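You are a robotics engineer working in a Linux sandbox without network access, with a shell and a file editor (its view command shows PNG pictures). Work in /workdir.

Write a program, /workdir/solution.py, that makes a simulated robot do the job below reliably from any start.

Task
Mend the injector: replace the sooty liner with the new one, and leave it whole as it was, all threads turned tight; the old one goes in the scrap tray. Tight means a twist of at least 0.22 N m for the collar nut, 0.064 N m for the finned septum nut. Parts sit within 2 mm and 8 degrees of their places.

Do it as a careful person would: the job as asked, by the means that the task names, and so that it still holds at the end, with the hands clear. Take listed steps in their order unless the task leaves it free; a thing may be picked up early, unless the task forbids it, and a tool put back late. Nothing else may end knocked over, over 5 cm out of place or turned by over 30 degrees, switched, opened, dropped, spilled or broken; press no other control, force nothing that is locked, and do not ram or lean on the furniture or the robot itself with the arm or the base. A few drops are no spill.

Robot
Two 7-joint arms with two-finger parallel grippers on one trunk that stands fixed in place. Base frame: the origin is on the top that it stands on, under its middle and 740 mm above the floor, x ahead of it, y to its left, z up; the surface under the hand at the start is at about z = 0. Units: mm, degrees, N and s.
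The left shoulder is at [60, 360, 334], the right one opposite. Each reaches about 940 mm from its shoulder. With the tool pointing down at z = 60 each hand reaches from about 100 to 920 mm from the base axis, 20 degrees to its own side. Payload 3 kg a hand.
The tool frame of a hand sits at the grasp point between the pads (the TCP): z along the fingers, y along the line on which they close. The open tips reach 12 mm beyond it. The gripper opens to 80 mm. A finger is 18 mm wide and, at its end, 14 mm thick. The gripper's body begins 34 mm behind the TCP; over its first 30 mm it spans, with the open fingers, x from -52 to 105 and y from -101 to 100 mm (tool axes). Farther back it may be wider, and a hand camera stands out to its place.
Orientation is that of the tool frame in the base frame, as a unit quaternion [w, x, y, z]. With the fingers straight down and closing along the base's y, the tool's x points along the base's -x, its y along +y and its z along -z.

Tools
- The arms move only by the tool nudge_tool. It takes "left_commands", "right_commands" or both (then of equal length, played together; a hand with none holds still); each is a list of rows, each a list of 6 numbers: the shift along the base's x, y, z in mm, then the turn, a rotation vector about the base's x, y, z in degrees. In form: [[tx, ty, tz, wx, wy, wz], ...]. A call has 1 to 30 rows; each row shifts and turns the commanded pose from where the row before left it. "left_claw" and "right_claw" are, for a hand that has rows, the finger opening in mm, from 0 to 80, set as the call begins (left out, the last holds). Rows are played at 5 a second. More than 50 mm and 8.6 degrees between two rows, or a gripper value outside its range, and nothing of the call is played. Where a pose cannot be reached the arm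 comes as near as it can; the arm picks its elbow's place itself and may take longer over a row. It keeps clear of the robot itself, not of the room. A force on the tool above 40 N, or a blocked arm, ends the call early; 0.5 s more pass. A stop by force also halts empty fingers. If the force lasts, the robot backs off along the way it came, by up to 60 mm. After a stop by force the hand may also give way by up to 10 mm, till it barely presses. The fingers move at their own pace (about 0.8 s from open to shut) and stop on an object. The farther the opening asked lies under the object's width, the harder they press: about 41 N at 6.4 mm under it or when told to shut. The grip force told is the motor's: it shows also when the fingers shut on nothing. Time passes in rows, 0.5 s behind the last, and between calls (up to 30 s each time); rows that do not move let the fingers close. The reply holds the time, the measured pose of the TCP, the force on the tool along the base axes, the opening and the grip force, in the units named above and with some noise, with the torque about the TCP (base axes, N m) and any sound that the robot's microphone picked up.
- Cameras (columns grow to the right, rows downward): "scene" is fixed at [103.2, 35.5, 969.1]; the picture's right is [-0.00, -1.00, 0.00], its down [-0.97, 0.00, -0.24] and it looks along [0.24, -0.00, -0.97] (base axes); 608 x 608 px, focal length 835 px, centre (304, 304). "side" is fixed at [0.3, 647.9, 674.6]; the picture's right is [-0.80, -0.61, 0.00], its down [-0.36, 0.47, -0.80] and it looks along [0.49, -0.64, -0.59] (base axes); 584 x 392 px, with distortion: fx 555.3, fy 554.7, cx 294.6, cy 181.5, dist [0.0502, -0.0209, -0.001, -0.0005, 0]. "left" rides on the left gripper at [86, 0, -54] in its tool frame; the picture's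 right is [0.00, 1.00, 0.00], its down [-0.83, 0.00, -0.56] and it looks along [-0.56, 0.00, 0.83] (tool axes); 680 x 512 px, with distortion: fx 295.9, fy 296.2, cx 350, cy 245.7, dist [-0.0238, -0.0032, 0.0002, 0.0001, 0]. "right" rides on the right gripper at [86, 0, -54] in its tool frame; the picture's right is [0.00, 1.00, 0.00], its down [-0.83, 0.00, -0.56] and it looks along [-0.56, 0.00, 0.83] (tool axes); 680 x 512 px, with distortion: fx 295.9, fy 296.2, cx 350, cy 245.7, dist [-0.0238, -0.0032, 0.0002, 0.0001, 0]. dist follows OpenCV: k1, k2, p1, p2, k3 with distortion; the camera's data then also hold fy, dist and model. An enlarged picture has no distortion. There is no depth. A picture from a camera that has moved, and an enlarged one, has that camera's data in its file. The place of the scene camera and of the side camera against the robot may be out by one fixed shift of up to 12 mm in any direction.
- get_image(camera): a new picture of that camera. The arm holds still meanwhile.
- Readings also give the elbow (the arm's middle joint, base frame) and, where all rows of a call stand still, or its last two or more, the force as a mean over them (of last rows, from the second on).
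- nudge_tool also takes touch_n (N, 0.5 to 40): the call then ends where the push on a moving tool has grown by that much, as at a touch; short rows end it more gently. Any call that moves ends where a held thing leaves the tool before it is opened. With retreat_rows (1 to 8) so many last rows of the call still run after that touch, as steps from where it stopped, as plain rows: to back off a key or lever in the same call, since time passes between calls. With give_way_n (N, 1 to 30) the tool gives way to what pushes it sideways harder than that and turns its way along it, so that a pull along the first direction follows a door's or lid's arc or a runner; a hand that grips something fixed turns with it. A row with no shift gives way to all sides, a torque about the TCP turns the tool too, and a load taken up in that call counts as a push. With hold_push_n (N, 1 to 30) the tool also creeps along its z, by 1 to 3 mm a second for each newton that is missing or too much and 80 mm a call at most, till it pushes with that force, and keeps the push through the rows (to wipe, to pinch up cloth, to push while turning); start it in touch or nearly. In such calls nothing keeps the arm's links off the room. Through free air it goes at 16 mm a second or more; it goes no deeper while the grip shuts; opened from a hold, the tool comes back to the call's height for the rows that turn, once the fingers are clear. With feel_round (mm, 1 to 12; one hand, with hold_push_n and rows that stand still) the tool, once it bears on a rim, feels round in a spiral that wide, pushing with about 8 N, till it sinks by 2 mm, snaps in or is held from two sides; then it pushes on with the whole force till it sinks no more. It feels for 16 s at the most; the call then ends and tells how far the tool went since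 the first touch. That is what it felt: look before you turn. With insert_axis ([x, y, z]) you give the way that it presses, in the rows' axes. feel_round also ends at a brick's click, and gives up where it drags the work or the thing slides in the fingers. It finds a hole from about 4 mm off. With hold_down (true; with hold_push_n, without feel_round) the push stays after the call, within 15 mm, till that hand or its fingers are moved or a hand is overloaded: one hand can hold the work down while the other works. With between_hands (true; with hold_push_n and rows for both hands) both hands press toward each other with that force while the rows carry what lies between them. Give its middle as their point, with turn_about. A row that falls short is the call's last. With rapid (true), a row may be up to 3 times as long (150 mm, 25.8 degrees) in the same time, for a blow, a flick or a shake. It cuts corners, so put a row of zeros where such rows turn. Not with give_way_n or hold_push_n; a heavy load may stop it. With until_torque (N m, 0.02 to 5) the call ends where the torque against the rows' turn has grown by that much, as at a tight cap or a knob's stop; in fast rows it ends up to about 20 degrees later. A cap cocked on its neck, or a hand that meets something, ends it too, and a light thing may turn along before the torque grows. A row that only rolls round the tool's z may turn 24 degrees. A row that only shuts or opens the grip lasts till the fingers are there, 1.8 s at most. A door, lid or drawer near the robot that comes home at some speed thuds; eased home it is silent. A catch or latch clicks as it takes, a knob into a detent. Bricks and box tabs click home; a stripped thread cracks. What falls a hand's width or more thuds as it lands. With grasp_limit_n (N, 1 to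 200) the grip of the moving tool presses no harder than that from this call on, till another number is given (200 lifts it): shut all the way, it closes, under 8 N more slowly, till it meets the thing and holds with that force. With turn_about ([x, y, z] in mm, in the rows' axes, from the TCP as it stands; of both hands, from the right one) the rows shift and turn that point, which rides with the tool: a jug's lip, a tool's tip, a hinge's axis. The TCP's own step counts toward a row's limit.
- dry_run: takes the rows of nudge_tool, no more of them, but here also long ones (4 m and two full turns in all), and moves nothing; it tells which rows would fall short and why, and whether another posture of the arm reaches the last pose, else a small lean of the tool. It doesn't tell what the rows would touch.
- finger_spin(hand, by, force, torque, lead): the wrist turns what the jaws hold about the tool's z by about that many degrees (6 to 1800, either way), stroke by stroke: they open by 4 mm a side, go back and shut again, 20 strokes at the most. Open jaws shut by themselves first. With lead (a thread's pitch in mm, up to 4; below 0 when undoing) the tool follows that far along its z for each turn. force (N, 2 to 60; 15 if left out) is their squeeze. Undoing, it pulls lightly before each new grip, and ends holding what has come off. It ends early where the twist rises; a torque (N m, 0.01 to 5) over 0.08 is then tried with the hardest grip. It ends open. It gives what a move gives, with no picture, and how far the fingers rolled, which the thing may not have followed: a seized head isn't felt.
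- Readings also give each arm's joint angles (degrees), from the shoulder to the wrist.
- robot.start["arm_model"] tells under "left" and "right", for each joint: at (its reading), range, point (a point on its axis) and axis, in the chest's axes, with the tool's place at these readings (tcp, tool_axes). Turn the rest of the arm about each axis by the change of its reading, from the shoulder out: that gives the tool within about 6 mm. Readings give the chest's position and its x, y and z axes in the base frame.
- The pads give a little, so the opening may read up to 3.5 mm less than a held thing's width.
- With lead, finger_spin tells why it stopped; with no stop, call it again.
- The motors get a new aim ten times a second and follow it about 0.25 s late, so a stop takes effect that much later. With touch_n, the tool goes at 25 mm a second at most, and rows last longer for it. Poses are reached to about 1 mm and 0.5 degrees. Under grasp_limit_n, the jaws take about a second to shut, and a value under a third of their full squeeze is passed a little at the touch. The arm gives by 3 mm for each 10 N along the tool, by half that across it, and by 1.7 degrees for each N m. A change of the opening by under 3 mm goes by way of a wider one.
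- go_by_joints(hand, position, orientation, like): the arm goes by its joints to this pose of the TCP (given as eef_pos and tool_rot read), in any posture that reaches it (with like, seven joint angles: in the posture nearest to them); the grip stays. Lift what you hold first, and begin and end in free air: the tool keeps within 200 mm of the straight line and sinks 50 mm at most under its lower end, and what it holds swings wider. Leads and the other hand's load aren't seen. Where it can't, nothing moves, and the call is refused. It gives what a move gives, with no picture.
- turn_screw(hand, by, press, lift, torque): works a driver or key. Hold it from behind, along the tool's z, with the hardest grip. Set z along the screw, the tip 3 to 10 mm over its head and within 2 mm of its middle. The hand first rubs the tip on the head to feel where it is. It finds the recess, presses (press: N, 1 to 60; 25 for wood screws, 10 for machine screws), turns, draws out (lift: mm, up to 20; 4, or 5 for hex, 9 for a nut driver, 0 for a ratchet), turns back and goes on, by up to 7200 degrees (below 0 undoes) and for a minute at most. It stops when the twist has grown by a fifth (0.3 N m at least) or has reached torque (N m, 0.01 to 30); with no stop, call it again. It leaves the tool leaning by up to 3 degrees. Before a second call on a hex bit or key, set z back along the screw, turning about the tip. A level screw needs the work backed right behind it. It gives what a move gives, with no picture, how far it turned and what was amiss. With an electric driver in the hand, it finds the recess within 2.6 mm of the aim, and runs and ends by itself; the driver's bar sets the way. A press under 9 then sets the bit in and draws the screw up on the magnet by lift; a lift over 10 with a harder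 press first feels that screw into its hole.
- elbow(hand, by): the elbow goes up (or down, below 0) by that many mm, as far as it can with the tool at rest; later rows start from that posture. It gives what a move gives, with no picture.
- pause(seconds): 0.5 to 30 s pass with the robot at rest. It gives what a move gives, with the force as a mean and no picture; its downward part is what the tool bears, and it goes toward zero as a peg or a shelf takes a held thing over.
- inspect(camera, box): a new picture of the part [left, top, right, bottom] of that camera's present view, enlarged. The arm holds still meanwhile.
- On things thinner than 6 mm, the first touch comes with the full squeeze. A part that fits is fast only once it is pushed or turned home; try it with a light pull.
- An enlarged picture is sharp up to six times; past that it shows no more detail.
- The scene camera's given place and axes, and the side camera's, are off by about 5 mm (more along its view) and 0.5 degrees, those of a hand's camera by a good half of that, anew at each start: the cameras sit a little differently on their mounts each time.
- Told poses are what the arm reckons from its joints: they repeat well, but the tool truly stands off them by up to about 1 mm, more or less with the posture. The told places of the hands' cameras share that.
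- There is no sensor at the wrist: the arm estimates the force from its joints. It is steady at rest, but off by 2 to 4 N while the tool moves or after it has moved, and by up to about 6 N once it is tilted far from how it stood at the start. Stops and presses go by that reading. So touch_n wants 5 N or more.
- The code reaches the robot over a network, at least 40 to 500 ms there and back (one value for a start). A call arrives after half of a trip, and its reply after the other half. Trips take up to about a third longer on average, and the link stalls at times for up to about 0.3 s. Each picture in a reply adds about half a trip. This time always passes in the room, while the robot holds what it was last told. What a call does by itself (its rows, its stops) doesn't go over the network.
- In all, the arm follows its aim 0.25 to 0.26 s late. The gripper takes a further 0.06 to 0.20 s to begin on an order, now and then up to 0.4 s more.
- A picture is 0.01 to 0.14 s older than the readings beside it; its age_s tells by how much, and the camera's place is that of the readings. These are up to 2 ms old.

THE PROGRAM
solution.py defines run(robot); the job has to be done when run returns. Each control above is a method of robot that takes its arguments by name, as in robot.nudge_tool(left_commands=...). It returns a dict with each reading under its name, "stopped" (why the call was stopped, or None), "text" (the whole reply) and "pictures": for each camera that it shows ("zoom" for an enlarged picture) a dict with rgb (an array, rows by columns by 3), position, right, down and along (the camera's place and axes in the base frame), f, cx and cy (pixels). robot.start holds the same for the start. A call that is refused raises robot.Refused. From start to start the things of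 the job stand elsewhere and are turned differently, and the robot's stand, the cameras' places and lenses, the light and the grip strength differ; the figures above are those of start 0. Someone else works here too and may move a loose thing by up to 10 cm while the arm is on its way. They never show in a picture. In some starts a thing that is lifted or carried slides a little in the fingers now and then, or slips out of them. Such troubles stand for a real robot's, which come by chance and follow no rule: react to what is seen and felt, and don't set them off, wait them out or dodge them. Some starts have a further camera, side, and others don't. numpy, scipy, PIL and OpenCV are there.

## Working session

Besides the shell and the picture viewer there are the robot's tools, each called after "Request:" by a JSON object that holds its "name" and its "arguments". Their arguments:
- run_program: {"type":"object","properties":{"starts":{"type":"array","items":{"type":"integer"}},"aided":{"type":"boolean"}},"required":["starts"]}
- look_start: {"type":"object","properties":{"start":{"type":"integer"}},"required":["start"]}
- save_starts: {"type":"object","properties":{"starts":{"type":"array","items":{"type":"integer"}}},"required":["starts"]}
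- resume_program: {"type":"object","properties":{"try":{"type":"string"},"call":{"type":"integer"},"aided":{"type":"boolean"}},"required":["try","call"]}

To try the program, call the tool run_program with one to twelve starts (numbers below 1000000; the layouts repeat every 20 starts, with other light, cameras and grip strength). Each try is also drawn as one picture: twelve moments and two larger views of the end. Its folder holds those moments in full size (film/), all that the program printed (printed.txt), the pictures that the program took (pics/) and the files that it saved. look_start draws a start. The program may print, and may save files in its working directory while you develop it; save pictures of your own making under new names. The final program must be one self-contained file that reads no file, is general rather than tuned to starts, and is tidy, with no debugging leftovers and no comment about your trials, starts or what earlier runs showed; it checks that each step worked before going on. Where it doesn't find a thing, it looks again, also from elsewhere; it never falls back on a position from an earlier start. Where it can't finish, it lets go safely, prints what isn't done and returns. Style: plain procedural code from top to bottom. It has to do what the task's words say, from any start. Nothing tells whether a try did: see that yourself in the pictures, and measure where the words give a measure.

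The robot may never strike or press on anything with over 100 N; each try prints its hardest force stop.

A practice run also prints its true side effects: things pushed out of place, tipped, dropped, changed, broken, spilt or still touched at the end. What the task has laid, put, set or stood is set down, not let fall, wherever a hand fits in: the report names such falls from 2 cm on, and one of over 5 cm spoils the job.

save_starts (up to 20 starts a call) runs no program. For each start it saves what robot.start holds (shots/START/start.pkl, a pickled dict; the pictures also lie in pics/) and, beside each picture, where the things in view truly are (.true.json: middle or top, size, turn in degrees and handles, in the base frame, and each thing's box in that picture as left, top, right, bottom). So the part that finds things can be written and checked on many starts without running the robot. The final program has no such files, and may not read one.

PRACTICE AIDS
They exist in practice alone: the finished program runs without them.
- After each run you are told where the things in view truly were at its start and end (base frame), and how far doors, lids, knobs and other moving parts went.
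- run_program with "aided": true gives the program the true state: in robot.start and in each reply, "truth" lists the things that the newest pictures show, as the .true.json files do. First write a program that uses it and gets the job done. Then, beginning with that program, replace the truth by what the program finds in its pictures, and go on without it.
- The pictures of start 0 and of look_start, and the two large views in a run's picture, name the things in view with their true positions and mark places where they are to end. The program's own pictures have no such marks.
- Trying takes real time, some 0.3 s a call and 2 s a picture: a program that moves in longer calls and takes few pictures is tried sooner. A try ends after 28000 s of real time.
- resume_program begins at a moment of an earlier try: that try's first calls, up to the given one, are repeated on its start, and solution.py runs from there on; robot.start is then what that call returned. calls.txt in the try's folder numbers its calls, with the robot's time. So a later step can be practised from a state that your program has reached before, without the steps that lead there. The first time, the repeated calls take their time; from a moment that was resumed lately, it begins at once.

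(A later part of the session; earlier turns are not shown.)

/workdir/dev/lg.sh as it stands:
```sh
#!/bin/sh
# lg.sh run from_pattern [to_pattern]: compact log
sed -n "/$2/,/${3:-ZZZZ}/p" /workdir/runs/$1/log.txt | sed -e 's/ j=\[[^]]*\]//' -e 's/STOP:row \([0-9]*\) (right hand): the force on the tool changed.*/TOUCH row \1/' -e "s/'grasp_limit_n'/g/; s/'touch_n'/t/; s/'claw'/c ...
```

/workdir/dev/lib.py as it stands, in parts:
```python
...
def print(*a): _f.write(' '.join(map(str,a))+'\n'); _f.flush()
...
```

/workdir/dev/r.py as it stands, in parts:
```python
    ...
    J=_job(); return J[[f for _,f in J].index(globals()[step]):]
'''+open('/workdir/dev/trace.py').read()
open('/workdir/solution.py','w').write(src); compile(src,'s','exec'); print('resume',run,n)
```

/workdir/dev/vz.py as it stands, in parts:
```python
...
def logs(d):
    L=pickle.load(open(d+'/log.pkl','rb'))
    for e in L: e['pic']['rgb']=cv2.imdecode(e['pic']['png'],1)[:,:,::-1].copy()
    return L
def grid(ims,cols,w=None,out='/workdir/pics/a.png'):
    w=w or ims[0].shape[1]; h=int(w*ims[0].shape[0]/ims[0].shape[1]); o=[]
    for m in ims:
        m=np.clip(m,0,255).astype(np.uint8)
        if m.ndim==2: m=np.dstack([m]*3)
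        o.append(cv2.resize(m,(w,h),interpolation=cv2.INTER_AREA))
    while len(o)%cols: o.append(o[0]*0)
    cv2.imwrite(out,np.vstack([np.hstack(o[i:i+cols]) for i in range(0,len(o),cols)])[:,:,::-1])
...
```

View /workdir/pics/a.png

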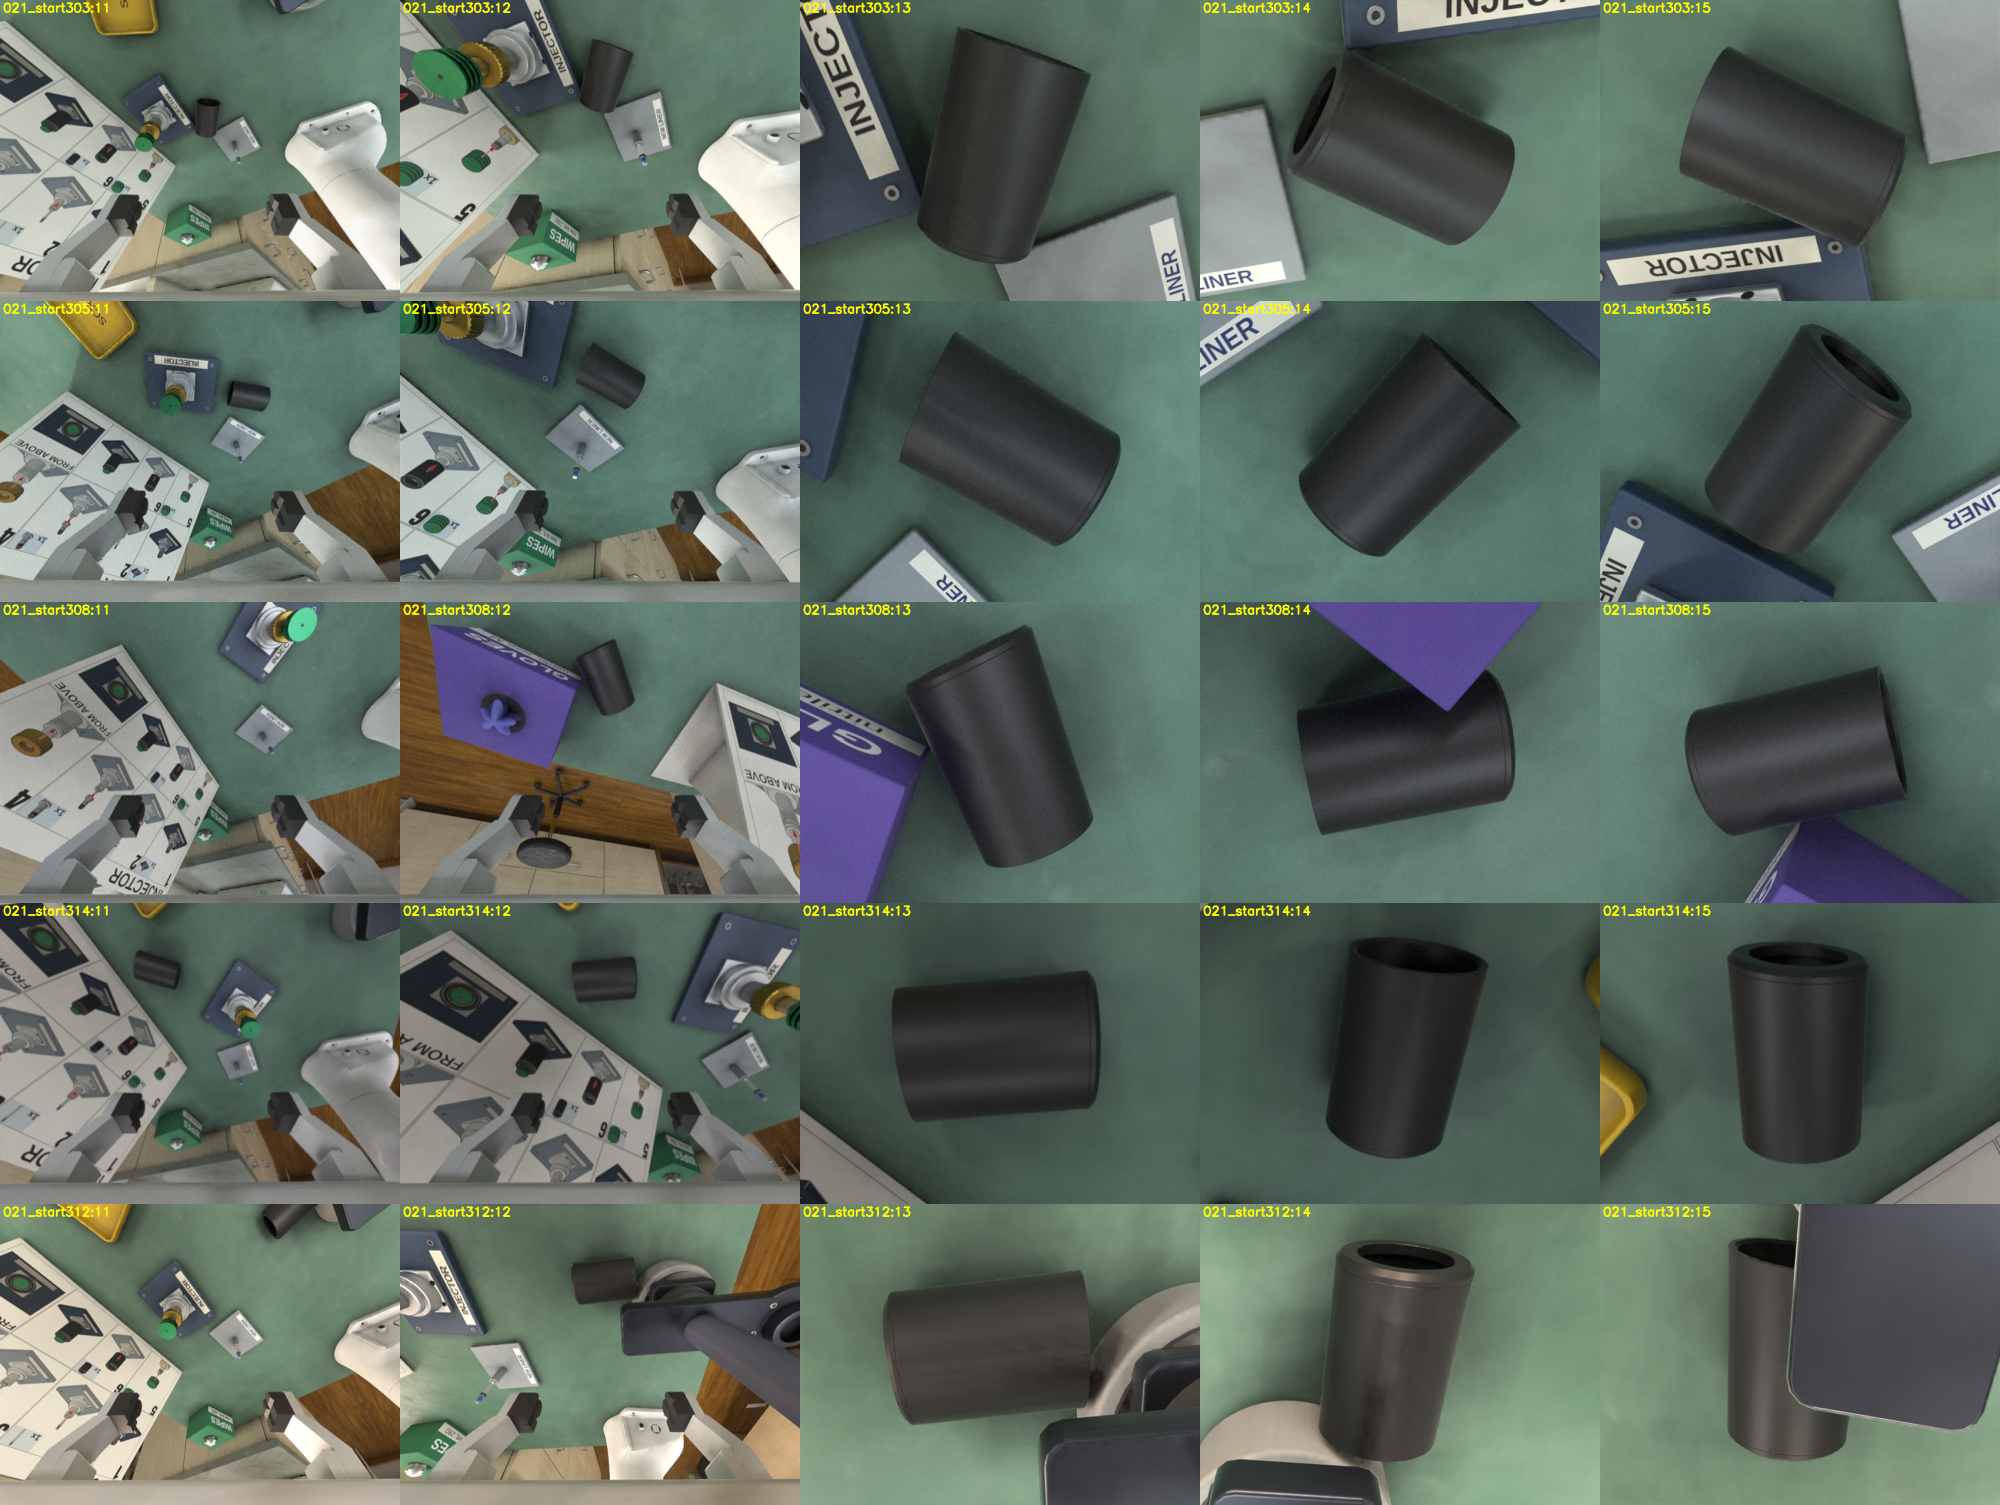

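```bash
cd /workdir && W=210 dev/lg.sh 014_start1 '> take_guard_off' | head -30; grep -n "^ *#3[0-4] " runs/021_start302/log.txt runs/021_start304/log.txt | sed -e 's/ j=\[[^]]*\]//' | cut -c1-230; sed -n 1,200p runs/012_start113/calls.txt | cut -c1-200 | tail -32; grep -n -i "slip\|left the" runs/012_start11[39]/printed.txt | cut -c1-300
```

```text
> take_guard_off
 #22 t=27.3 [0.0,0.0,32.1,0.0] -> p=[240.0,41.3,191.4] y=65.5 F=[1.5,-1.6,0.4] Tz=0.0 o=80.0 g=0.0  
 #23 t=28.3 [13.3,29.1,-0.4,0.3] -> p=[253.6,71.2,190.3] y=65.5 F=[1.0,0.6,1.1] Tz=0.13 o=80.0 g=0.1  
 #24 pic9 right [0,0,680,512]
 < find_plate view injector [241.0,43.0] 150 = ([241.0,42.0],110.00)
 #25 pic10 right [256,131,445,272]
 < find_opening view nut [241.0,42.0] 131 15 = [240.83,42.64]
 #26 pic11 right [0,0,680,512]
 < guard_shows view [240.83,42.64] = True
 > take [240.83,42.64] 104 65.81 50 25
  #27 t=30.7 [-12.8,-28.6,0.0,0.3]{c: 70} -> p=[241.6,41.8,190.5] y=65.9 F=[-0.5,0.0,0.5] Tz=0.13 o=70.0 g=0.1  
  #28 t=34.8 [-0.8,0.8,-80.5,-0.1]{t: 6} -> p=[241.0,42.4,110.4] y=65.9 F=[-0.2,-1.2,0.7] Tz=0.29 o=70.0 g=0.0  
  #29 t=35.8 [-0.2,0.2,-4.4,-0.1]{t: 6} -> p=[240.7,42.7,106.3] y=65.9 F=[0.6,-1.5,0.7] Tz=0.29 o=70.0 g=0.0  
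  #30 t=36.8 [0.1,-0.1,-2.3,-0.1]{t: 6} -> p=[240.9,42.5,103.5] y=65.9 F=[0.2,-1.8,0.6] Tz=0.27 o=70.0 g=0.1  
  #31 t=38.3 [0.0,0.0,0.0,0.0]{g: 25,c: 0} -> p=[240.9,42.7,103.4] y=66.0 F=[-1.4,-0.3,0.5] Tz=0.31 o=50.5 g=25.6  ['heard: pop']
 < take = True
 #32 t=40.7 [0.0,0.0,112.6,0.0] -> p=[240.5,41.9,216.7] y=65.9 F=[1.0,0.4,-0.1] Tz=0.0 o=50.5 g=25.0  
 > park guard
  #33 pic12 right [0,0,680,512]
  #34 dry every row is in reach
  #35 t=43.3 [147.3,7.1,0.0,9.0] -> p=[389.1,48.8,216.9] y=74.6 F=[-0.3,-1.5,2.5] Tz=0.22 o=42.5 g=0.1  ['heard: thud']
  #36 pic13 right [0,0,680,512]
  #37 t=44.6 [-9.1,-28.8,-0.2,0.3] -> p=[387.9,48.4,216.6] y=74.7 F=[0.9,-0.4,0.4] Tz=-0.03 o=0.0 g=0.0 STOP:row 1 (right hand): the held thing left the tool; the commanded pose is now the 
 < park = False
 #38 t=46.4 [0.0,0.0,0.0,0.0]{c: 80} -> p=[388.1,48.5,216.5] y=74.7 F=[0.5,-1.1,0.8] Tz=-0.01 o=80.0 g=0.1  
 #39 t=48.0 [-134.8,20.9,0.0,-9.0] -> p=[253.0,68.8,216.5] y=65.6 F=[1.6,-0.1,0.6] Tz=0.24 o=80.0 g=0.0  
 #40 t=48.9 [0.3,0.6,-25.5,0.2] -> p=[253.9,70.6,191.5] y=65.7 F=[1.3,-0.2,2.4] Tz=0.26 o=80.0 g=0.0  
 #41 pic14 right [0,0,680,512]
 < find_plate view injector [241.0,42.0] 150 = ([241.0,42.0],110.00)
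 #42 pic15 right [258,130,446,271]
runs/021_start302/log.txt:50: #30 t=37.6 r [0.1, -0.1, -2.0, 0.3]{'touch_n': 6} -> p=[275.6, 74.6, 104.3] y=63.3 F=[0.3, -1.0, -1.8] Tz=0.09 o=70.0 g=0.1  
runs/021_start302/log.txt:51: #31 t=39.9 r [0.0, 0.0, 0.0, 0.0]{'grasp_limit_n': 25, 'claw': 0} -> p=[276.0, 74.4, 104.0] y=63.9 F=[0.3, -0.8, -2.0] Tz=0.18 o=49.6 g=24.5  
runs/021_start302/log.txt:53:#32 t=42.4 r [0.0, 0.0, 103.0, 0.0] -> p=[276.0, 75.1, 206.7] y=64.0 F=[-0.6, -0.5, -2.8] Tz=0.09 o=13.6 g=0.0 STOP:row 7 (right hand): the held thing left the tool; the commanded pose is now the ['hea
runs/021_start302/log.txt:54:#33 t=43.4 r [22.2, -11.6, 0.0, 0.0] -> p=[297.9, 63.7, 206.8] y=64.0 F=[-0.6, -1.5, -0.4] Tz=0.17 o=0.0 g=0.1  
runs/021_start302/log.txt:55:#34 t=44.7 r [44.3, -23.3, 0.0, 0.0]{'claw': 8.0} -> p=[342.1, 40.0, 206.9] y=64.0 F=[0.1, -0.9, -2.3] Tz=0.13 o=8.2 g=0.0  
runs/021_start304/log.txt:50: #30 t=36.9 r [-0.7, 0.4, -2.0, -0.0]{'touch_n': 6} -> p=[349.5, -14.2, 103.6] y=50.1 F=[0.4, -0.6, 0.8] Tz=0.03 o=70.0 g=0.0  
runs/021_start304/log.txt:51: #31 t=38.6 r [0.0, 0.0, 0.0, 0.0]{'grasp_limit_n': 25, 'claw': 0} -> p=[349.5, -14.4, 103.4] y=50.1 F=[-0.8, 0.3, 1.1] Tz=-0.01 o=50.8 g=24.1  ['heard: pop']
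runs/021_start304/log.txt:53:#32 t=40.8 r [0.0, 0.0, 103.6, 0.0] -> p=[350.0, -14.1, 182.9] y=50.1 F=[-1.6, -1.0, 0.3] Tz=-0.1 o=19.8 g=0.1 STOP:row 7 (right hand): the held thing left the tool; the commanded pose is now the 
runs/021_start304/log.txt:54:#33 t=42.5 r [-130.0, -5.9, -65.8, 0.0] -> p=[219.5, -21.0, 115.5] y=49.9 F=[0.9, -0.1, -0.7] Tz=0.04 o=0.0 g=31.0  
runs/021_start304/log.txt:55:#34 t=43.9 r [0.0, 0.0, 0.0, 0.0]{'claw': 6.0} -> p=[219.8, -20.7, 115.6] y=49.9 F=[-0.5, -1.7, -0.4] Tz=-0.01 o=5.9 g=0.1  
35 45.4 s get_image
36 47.7 s nudge_tool
37 48.0 s get_image
38 50.3 s nudge_tool
39 50.6 s get_image
40 53.0 s nudge_tool
41 53.3 s get_image
42 55.6 s nudge_tool
43 56.0 s get_image
44 57.9 s nudge_tool
45 60.4 s nudge_tool
46 61.6 s nudge_tool
47 63.2 s nudge_tool
48 65.9 s nudge_tool
49 66.2 s get_image
50 68.7 s nudge_tool
51 69.1 s get_image
52 71.0 s nudge_tool
53 73.2 s nudge_tool
54 74.8 s nudge_tool
55 75.1 s get_image
56 76.6 s nudge_tool
57 77.0 s get_image
58 79.3 s nudge_tool
59 80.9 s nudge_tool
60 81.2 s get_image
61 83.8 s nudge_tool
62 84.1 s get_image
63 86.3 s nudge_tool
64 87.8 s nudge_tool
65 89.1 s nudge_tool
66 89.5 s get_image
```

```bash
cd /workdir && python3 - <<'E'
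import sys; sys.path.insert(0,'/workdir/dev')
from vz import *
import re
ims=[]
for s in (300,302,304,307,312):
    d=f'runs/021_start{s}'; L=logs(d); txt=open(d+'/log.txt').read()
    idx=[int(x) for x in re.findall(r'pic(\d+)',txt)]
    # zoom pictures after the drops
    z=[i for i in idx if i>15 and re.search(r'pic%d right \[(\d+), (\d+), (\d+), (\d+)\]'%i,txt) and 195<(lambda m:int(m[3])-int(m[1]))(re.search(r'pic%d right \[(\d+), (\d+), (\d+), (\d+)\]'%i,txt))<300 and int(re.search(r'pic%d right \[(\d+), (\d+)'%i,txt)[2])<70]
    print(s,z)
    for i in (z+z)[:3]:
        m=cv2.resize(L[i]['pic']['rgb'],(680,512)); cv2.putText(m,f'{s}:{i}',(5,20),0,.7,(255,255,0),2); ims.append(m)
grid(ims,5,400)
E
```

```text
300 [22, 27, 33]
302 [25, 30, 36]
304 [25, 30, 36]
307 [18, 23, 29]
312 [22, 27, 33]
```

View /workdir/pics/a.png

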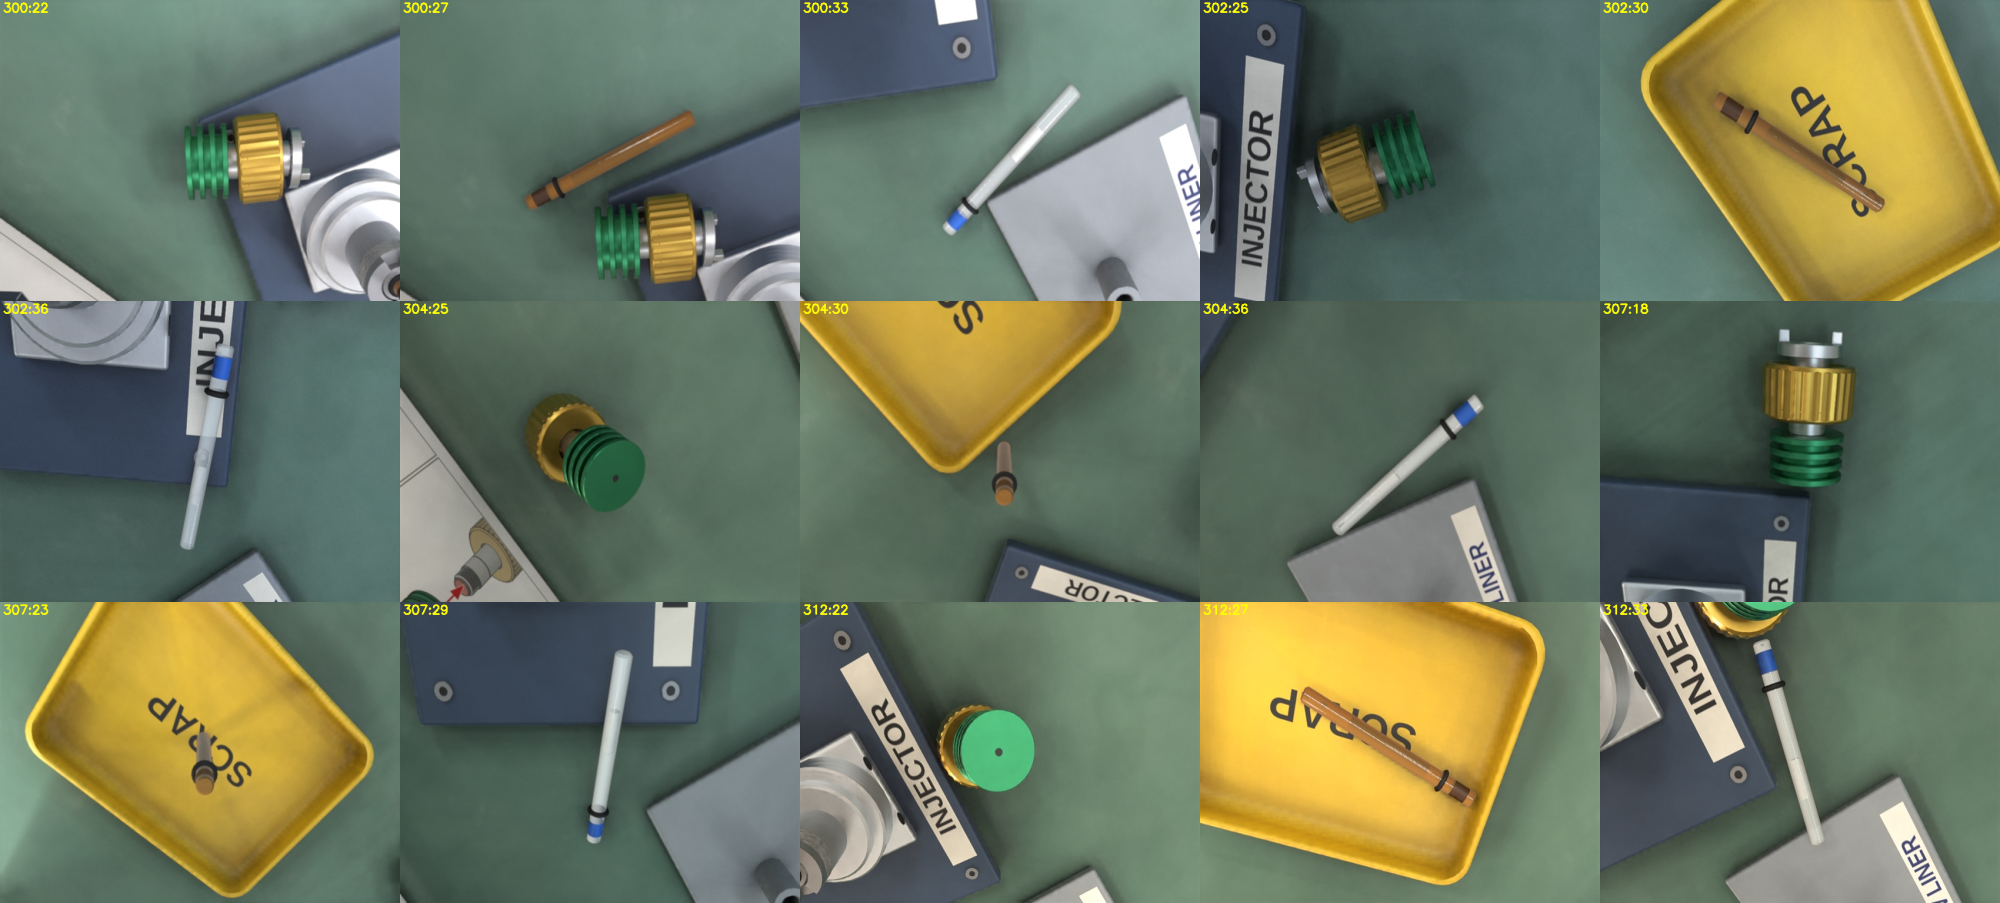

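```bash
cd /workdir && cat src/0_head.py src/1_motion.py src/2_vision.py
```

```text
"""Replace the sooty liner of an injector with the new one and put the injector together again.

Lengths are in mm, angles in degrees, forces in N. A place is x, y in the base frame.
The guard comes off, the collar nut is undone, and the head is lifted off with both nuts on it.
Guard and head wait on the bench while the liners are changed.
"""
import cv2
import numpy as np
from scipy import ndimage
from scipy.optimize import least_squares
from scipy.spatial.transform import Rotation

# The robot.
SHOULDERS = {"left": np.array([60.0, 360.0]), "right": np.array([60.0, -360.0])}
FEET = [SHOULDERS["left"], SHOULDERS["right"], np.zeros(2)]
RESTS = {"left": np.array([400.0, 490.0]), "right": np.array([430.0, -430.0])}
REST_HEIGHT = 420
STRAIGHT_DOWN = Rotation.from_matrix(np.diag([-1.0, 1.0, -1.0]))
FINGERTIP = 12
SHOULDER_HEIGHT = 334
WRIST = 210
HAND_BODY = np.array([(x, y, z) for x in np.linspace(-52, 105, 9) for y in np.linspace(-101, 101, 11) for z in (-34, -90)])
STILL = [0.0] * 6
TRIES = 4

# Heights on the whole injector.
NUT_TOP = 131
GUARD_TOP = 114
GUARD_FOOT = 40
HEAD_FOOT = 80
NECK_TOP = 84
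LINER_TOP = 100
# The nuts: the twists (N m) at which they are tight, the collar's width, and the keys' play to either side.
COLLAR_TWIST = 0.22
SEPTUM_TWIST = 0.064
COLLAR_WIDTH = 33
KEY_PLAY = 8.5
# The liner: its size, the middle of its band below its top, and its top while in the stand.
LINER_LENGTH = 78
LINER_WIDTH = 6.3
BAND_DEPTH = 7
STAND_LINER_TOP = 86.5
TRAY_FLOOR = 4
# Parts that wait on the bench: width, height of the top there, grip below the top, grip force.
PARTS = {"guard": (50, GUARD_TOP - GUARD_FOOT, 10, 25), "head": (30, NUT_TOP - HEAD_FOOT, 5, 20)}

# Tints relative to the mat's: red, blue, tolerance.
COLOURS = {"mat": (0.0, -0.02, 0.14), "grey": (0.19, 0.14, 0.11), "navy": (0.08, 0.31, 0.12),
           "yellow": (0.42, -0.85, 0.3), "green": (-0.8, -0.3, 0.68), "orange": (0.55, -0.5, 0.19)}
# Plates: length, width, height, colour, least score.
PLATES = {"injector": (140, 110, 6, "navy", 0.42), "stand": (110, 90, 6, "grey", 0.62),
          "tray": (130, 100, 18, "yellow", 0.5)}
# Dark openings: radius, rings (inner radius, outer radius, weight), least score.
OPENINGS = {"nut": (1.5, [(0, 1.1, -1), (2.5, 13, 1), (17, 21, -0.3)], 0.45),
            "bore": (3.5, [(0, 3, -1), (4.3, 6, 0.6), (8, 11, 0.4)], 0.7),
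            "guard": (17.5, [(0, 15, -1), (19, 23, 0.5), (28, 34, 0.5)], 0.7)}
# The map of the bench.
MAP_MIDDLE = np.array([300.0, 0.0])
MAP_STEP = 5
MAP_PLACES = MAP_MIDDLE + MAP_STEP * np.dstack(np.meshgrid(np.arange(-90, 91), np.arange(-90, 91)))

state = {}


# ---------------------------------------------------------------- moving

def call(control, **arguments):
    reply = getattr(state["robot"], control)(**arguments)
    if "right_eef_pos" in reply:
        state["reading"] = reply
    return reply


def reading(name):
    return state["reading"][state["hand"] + "_" + name]


def position():
    return np.array(reading("eef_pos"), float)


def attitude():
    return Rotation.from_quat(np.roll(reading("tool_rot"), -1))


def direction(angle):
    return np.array([np.cos(np.radians(angle)), np.sin(np.radians(angle))])


def angle_of(vector):
    return np.degrees(np.arctan2(vector[1], vector[0]))


def wrap(angle, period=360):
    return (angle + period / 2) % period - period / 2


def heading():
    """The way that the hand's camera faces."""
    return angle_of(attitude().apply([-1, 0, 0]))


def bearing(place):
    """The easiest heading at a place: away from the shoulder."""
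    return angle_of(place - SHOULDERS[state["hand"]])


def pointing(yaw, tilt=None):
    """Fingers down at a heading. A tilt lifts the camera's side; if none is named, that of the work in hand holds."""
    return Rotation.from_euler("ZY", [yaw, state["tilt"] if tilt is None else tilt], degrees=True) * STRAIGHT_DOWN


def steps_through(poses):
    """The shift and turn from each pose (position, rotation) to the next, beginning with the present one."""
    poses = [(position(), attitude())] + list(poses)
    return [np.append(after[0] - before[0], (after[1] * before[1].inv()).as_rotvec(degrees=True))
            for before, after in zip(poses, poses[1:])]


def split(step, pace):
    count = int(max(1, np.ceil(np.linalg.norm(step[:3]) / pace), np.ceil(np.linalg.norm(step[3:]) / 8)))
    return [step / count] * count


def in_reach(poses):
    rows = [step.tolist() for step in steps_through(poses)]
    return "fall short" not in call("dry_run", **{state["hand"] + "_commands": rows})["text"]


def play(rows, claw=None, may_jam=False, **options):
    """Play rows; returns None, or what ended them: "touch", "slip" or "reach". Raises at an unforeseen overload."""
    hand = state["hand"]
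    if claw is not None:
        options[hand + "_claw"] = claw
    for first in range(0, len(rows), 30):
        options[hand + "_commands"] = [[float(value) for value in row] for row in rows[first:first + 30]]
        reply = call("nudge_tool", **options)
        stopped = reply["stopped"] or ""
        if "left the tool" in stopped:
            return "slip"
        if stopped and (may_jam or "touch_n" in options):
            return "touch"
        if stopped:
            raise RuntimeError("the arm was stopped: " + stopped)
        if "out of reach" in reply["text"]:
            return "reach"
    return None


def move(place, height, rotation=None, pace=35, **options):
    target = (np.append(place, height), attitude() if rotation is None else rotation)
    return play(split(steps_through([target])[0], pace), **options)


def rise(height, pace=25):
    return play(split(np.array([0, 0, height - position()[2], 0, 0, 0]), pace))


def travel(place, height, yaw, claw=None):
    """Go through free air: up first, down last. False if the held thing slipped out on the way."""
    legs = [(place, height)]
    if position()[2] < height - 10:
        legs.insert(0, (position()[:2], height))
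    elif position()[2] > height + 10 and np.linalg.norm(position()[:2] - place) > 40:
        legs.insert(0, (place, position()[2]))
    for index, (leg_place, leg_height) in enumerate(legs):
        rising = index == 0 and leg_height > position()[2] + 10
        if move(leg_place, leg_height, None if rising and len(legs) > 1 else pointing(yaw), claw=claw) == "slip":
            return False
    if np.linalg.norm(position() - np.append(place, height)) > 12:
        raise RuntimeError("the hand can't reach the place it needs")
    return True


def lower(place, heights, yaw, touch=6):
    """Feel down through the heights, steering back onto the place each time; returns what ended it early."""
    for height in heights:
        outcome = move(place, height, pointing(yaw), pace=5, touch_n=touch)
        if outcome:
            return outcome
    return None


def roll(angle, first_rows=(), **options):
    """Turn the hand about the upright, anticlockwise from above."""
    count = int(np.ceil(abs(angle) / 23)) or 1
    return play(list(first_rows) + [[0, 0, 0, 0, 0, angle / count]] * count, **options)


def grip(force):
    play([STILL], claw=0, grasp_limit_n=force)


def release(opening):
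    play([STILL], claw=opening)


def holding(width):
    return width - 3.5 < reading("opening") < width + 2 and reading("gripper_force") > 1.5


def rest(hand):
    """Send a hand up and out of the way."""
    worker, state["hand"] = state["hand"], hand
    rise(REST_HEIGHT if position()[2] > 250 else 250, 45)
    move(RESTS[hand], REST_HEIGHT, pointing(bearing(RESTS[hand]), 0), pace=45)
    state["hand"] = worker


# ---------------------------------------------------------------- reading pictures

def make_view(picture):
    """A picture as tints (log red/green, log blue/green, log green) with its camera's geometry."""
    logs = np.log(cv2.GaussianBlur(picture["rgb"].astype(np.float32), (0, 0), 1.0) + 4)
    return {"tint": np.dstack([logs[..., 0] - logs[..., 1], logs[..., 2] - logs[..., 1], logs[..., 1]]),
            "position": np.array(picture["position"], float),
            "axes": np.array([picture["right"], picture["down"], picture["along"]], float),
            "f": picture["f"],
            "centre": np.array([picture["cx"], picture["cy"]]) - 0.5}


def to_pixels(view, points):
    local = (points - view["position"]) @ view["axes"].T
    return view["centre"] + view["f"] * local[..., :2] / np.maximum(local[..., 2:], 1.0)


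def to_plane(view, pixel, height):
    """The x, y where a pixel's ray meets a level plane."""
    ray = np.append((pixel - view["centre"]) / view["f"], 1.0) @ view["axes"]
    return (view["position"] + ray * (height - view["position"][2]) / min(ray[2], -1e-3))[:2]


def tints_at(view, points):
    """The tints seen at a two-dimensional array of points; NaN outside the picture."""
    pixels = to_pixels(view, points).astype(np.float32)
    return cv2.remap(view["tint"], pixels[..., 0], pixels[..., 1], cv2.INTER_LINEAR, borderValue=(np.nan,) * 3)


def square(half, step):
    """Offsets x, y of a square grid."""
    count = int(half / step)
    line = np.arange(-count, count + 1) * float(step)
    return np.dstack(np.meshgrid(line, line))


def level(places, height):
    return np.concatenate([places, np.full(places.shape[:-1] + (1,), float(height))], axis=-1)


def mat_tint(view):
    """The tint of the bench mat, which is the greenest large surface in front of the robot."""
    tints = tints_at(view, level(square(300, 5)[:, 30:-30] + [250, 0], 0)).reshape(-1, 3)
    tints = tints[np.isfinite(tints[:, 0])]
    low, high = np.percentile(tints[:, 0], [10, 45])
    return np.median(tints[(tints[:, 0] >= low) & (tints[:, 0] <= high)], axis=0)


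def coloured(tints, colour):
    red, blue, tolerance = COLOURS[colour]
    return np.hypot(tints[..., 0] - red, tints[..., 1] - blue) < tolerance


def best_match(image, kernel, allowed):
    """The highest response of a kernel among the allowed cells, and that cell."""
    response = cv2.filter2D(image.astype(np.float32), -1, kernel.astype(np.float32), borderType=cv2.BORDER_CONSTANT)
    response[~allowed] = -np.inf
    cell = np.unravel_index(np.argmax(response), response.shape)
    return response[cell], cell


def match_plate(view, name, near, reach, step, angles):
    height, colour = PLATES[name][2:4]
    places = square(reach + 110, step) + near
    tints = tints_at(view, level(places, height))
    image = coloured(tints, colour).astype(float) - coloured(tints, "mat")
    allowed = np.linalg.norm(places - near, axis=-1) <= reach
    for foot in FEET:
        allowed &= np.linalg.norm(places - foot, axis=-1) > 110
    offsets = square(110, step)
    best = (-np.inf, near, 0.0)
    for angle in angles:
        beyond = beyond_plate(offsets, name, angle)
        inside = np.clip(-beyond / step + 0.5, 0, 1) * (beyond > -30)
        around = np.clip(beyond / step + 0.5, 0, 1) * (beyond < 14)
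        score, cell = best_match(image, (inside / inside.sum() - around / around.sum()) / 2, allowed)
        if score > best[0]:
            best = (score, places[cell], float(angle))
    return best


def find_plate(view, name, near, reach):
    """The middle and the heading of the long side of a rectangular plate on the mat, or None."""
    score, middle, angle = match_plate(view, name, near, reach, 4, range(0, 180, 6))
    if score < PLATES[name][4]:
        return None
    return match_plate(view, name, middle, 8, 1, angle + np.arange(-6, 7))[1:]


def find_patch(view, mask, near, height, reach, areas):
    """The place of the patch in a mask that has a fitting area (mm2) and lies nearest, or None."""
    count, _, stats, middles = cv2.connectedComponentsWithStats(mask.astype(np.uint8))
    found = None
    for index in range(1, count):
        place = to_plane(view, middles[index], height)
        depth = (np.append(place, height) - view["position"]) @ view["axes"][2]
        area = stats[index, cv2.CC_STAT_AREA] * (depth / view["f"]) ** 2
        if areas[0] < area < areas[1] and np.linalg.norm(place - near) < reach:
            found, reach = place, np.linalg.norm(place - near)
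    return found


def fit_dark_circle(view, middle, height, radius):
    """Fit the rim of a dark disc; returns its middle, or None if the rim isn't that circle."""
    spokes = np.array([direction(angle) for angle in range(0, 360, 6)])
    play = min(0.5 * radius, 3.0)
    radii = np.linspace(radius - play, radius + play, 61)
    for _ in range(2):
        light = np.exp(tints_at(view, level(middle + spokes[:, None] * radii[:, None], height))[..., 2] / 2)
        slope = np.nan_to_num(ndimage.gaussian_filter1d(light, 3, axis=1, order=1, mode="nearest"))
        rim = radii[np.argmax(slope, axis=1)]
        fit = least_squares(lambda p: spokes @ p[:2] + p[2] - rim, [0, 0, radius], loss="cauchy", f_scale=play / 10)
        middle = middle + fit.x[:2]
    if np.mean(abs(fit.fun) < play / 4) < 0.6 or abs(fit.x[2] - radius) > 0.7 * play:
        return None
    return middle


def find_opening(view, name, near, height, reach):
    """The middle of a round dark opening, told from others by the rings that surround it, or None."""
    radius, rings, least = OPENINGS[name]
    step = max(radius / 6, reach / 150)
    places = square(reach + rings[-1][1], step) + near
    tints = tints_at(view, level(places, height))
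    image = coloured(tints, "green") if name == "nut" else np.nan_to_num(np.clip(tints[..., 2], -2.2, 0.3))
    distance = np.linalg.norm(square(rings[-1][1], step), axis=-1)
    kernel = np.zeros(distance.shape)
    for inner, outer, weight in rings:
        ring = (distance >= inner) & (distance <= outer)
        kernel += weight * ring / ring.sum()
    score, cell = best_match(image, kernel, np.linalg.norm(places - near, axis=-1) <= reach)
    return fit_dark_circle(view, places[cell], height, radius) if score > least else None


def find_band(view, near, top, reach):
    """The axis of an upright new liner, told by its blue band, whose near side is what shows."""
    red, blue = view["tint"][..., 0], view["tint"][..., 1]
    place = find_patch(view, (blue - red > 0.8) & (red < 0), near, top - BAND_DEPTH, reach, (6, 80))
    if place is None:
        return None
    return place + np.pi / 8 * LINER_WIDTH * direction(angle_of(place - view["position"][:2]))


def find_rod(view, near, reach, height):
    """The contrast, middle and heading of what looks most like a liner lying at that height."""
    places = square(reach + 50, 1) + near
    tints = np.nan_to_num(tints_at(view, level(places, height)))
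    image = (tints @ [1, 0.5, -0.1]).astype(np.float32)
    offsets, best = square(42, 1), (-np.inf, near, 0.0)
    for angle in range(0, 180, 3):
        along, across = abs(offsets @ direction(angle)), offsets @ direction(angle + 90)
        strips = [np.clip(2.5 - abs(across - shift), 0, 1) * (along < LINER_LENGTH / 2) for shift in (0, -7, 7)]
        rod, left, right = (cv2.filter2D(image, -1, (strip / strip.sum()).astype(np.float32)) for strip in strips)
        contrast = np.where(np.linalg.norm(places - near, axis=-1) <= reach, rod - np.maximum(left, right), -np.inf)
        cell = np.unravel_index(np.argmax(contrast), contrast.shape)
        if contrast[cell] > best[0]:
            best = (contrast[cell], places[cell], float(angle))
    return best


def guard_shows(view, axis):
    """Whether the guard's black rim stands round the injector's axis."""
    towards = angle_of(view["position"][:2] - axis)
    rim = np.array([[axis + 22 * direction(towards + angle) for angle in range(-60, 61, 5)]])
    tints = tints_at(view, level(rim, GUARD_TOP))
    return np.mean(coloured(tints, "grey") & (tints[..., 2] < -0.3)) > 0.7


def hanging_tip(view):
    """How far to the left of and below the hand the held glass liner's end shows; None unless mat lies behind it."""
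    step = 0.15
    y, z = np.meshgrid(np.arange(-14, 14, step), np.arange(45, 112, step))
    upright = pointing(heading(), 0)
    tints = tints_at(view, position() + np.dstack([0 * y, y, z]) @ upright.as_matrix().T)
    eye = upright.inv().apply(view["position"] - position())
    stretch = (LINER_LENGTH - eye[2]) / eye[0]
    across, along = np.moveaxis(square(12, step), -1, 0)
    beyond = np.hypot(across, np.maximum(along, 0) / stretch) - LINER_WIDTH / 2
    inside, around = (beyond < 0) & (beyond > -1.5), (beyond > 0) & (beyond < 1.5)
    weight = np.where(along > 0, 2.5, 1.0)
    kernel = inside * weight / (inside * weight).sum() - around * weight / (around * weight).sum()
    score, cell = best_match(np.nan_to_num(tints[..., 2] + 1.5 * tints[..., 0]), kernel, (abs(y) < 6) & (abs(z - 78) < 20))
    gap = np.hypot(y - y[cell], np.maximum(z - z[cell], 0) / stretch)
    behind = (gap > 4.2) & (gap < 6.5) & (z > z[cell] - 12)
    if score < 0.08 or np.mean(coloured(tints, "mat")[behind]) < 0.9:
        return None
    return y[cell], z[cell]
```

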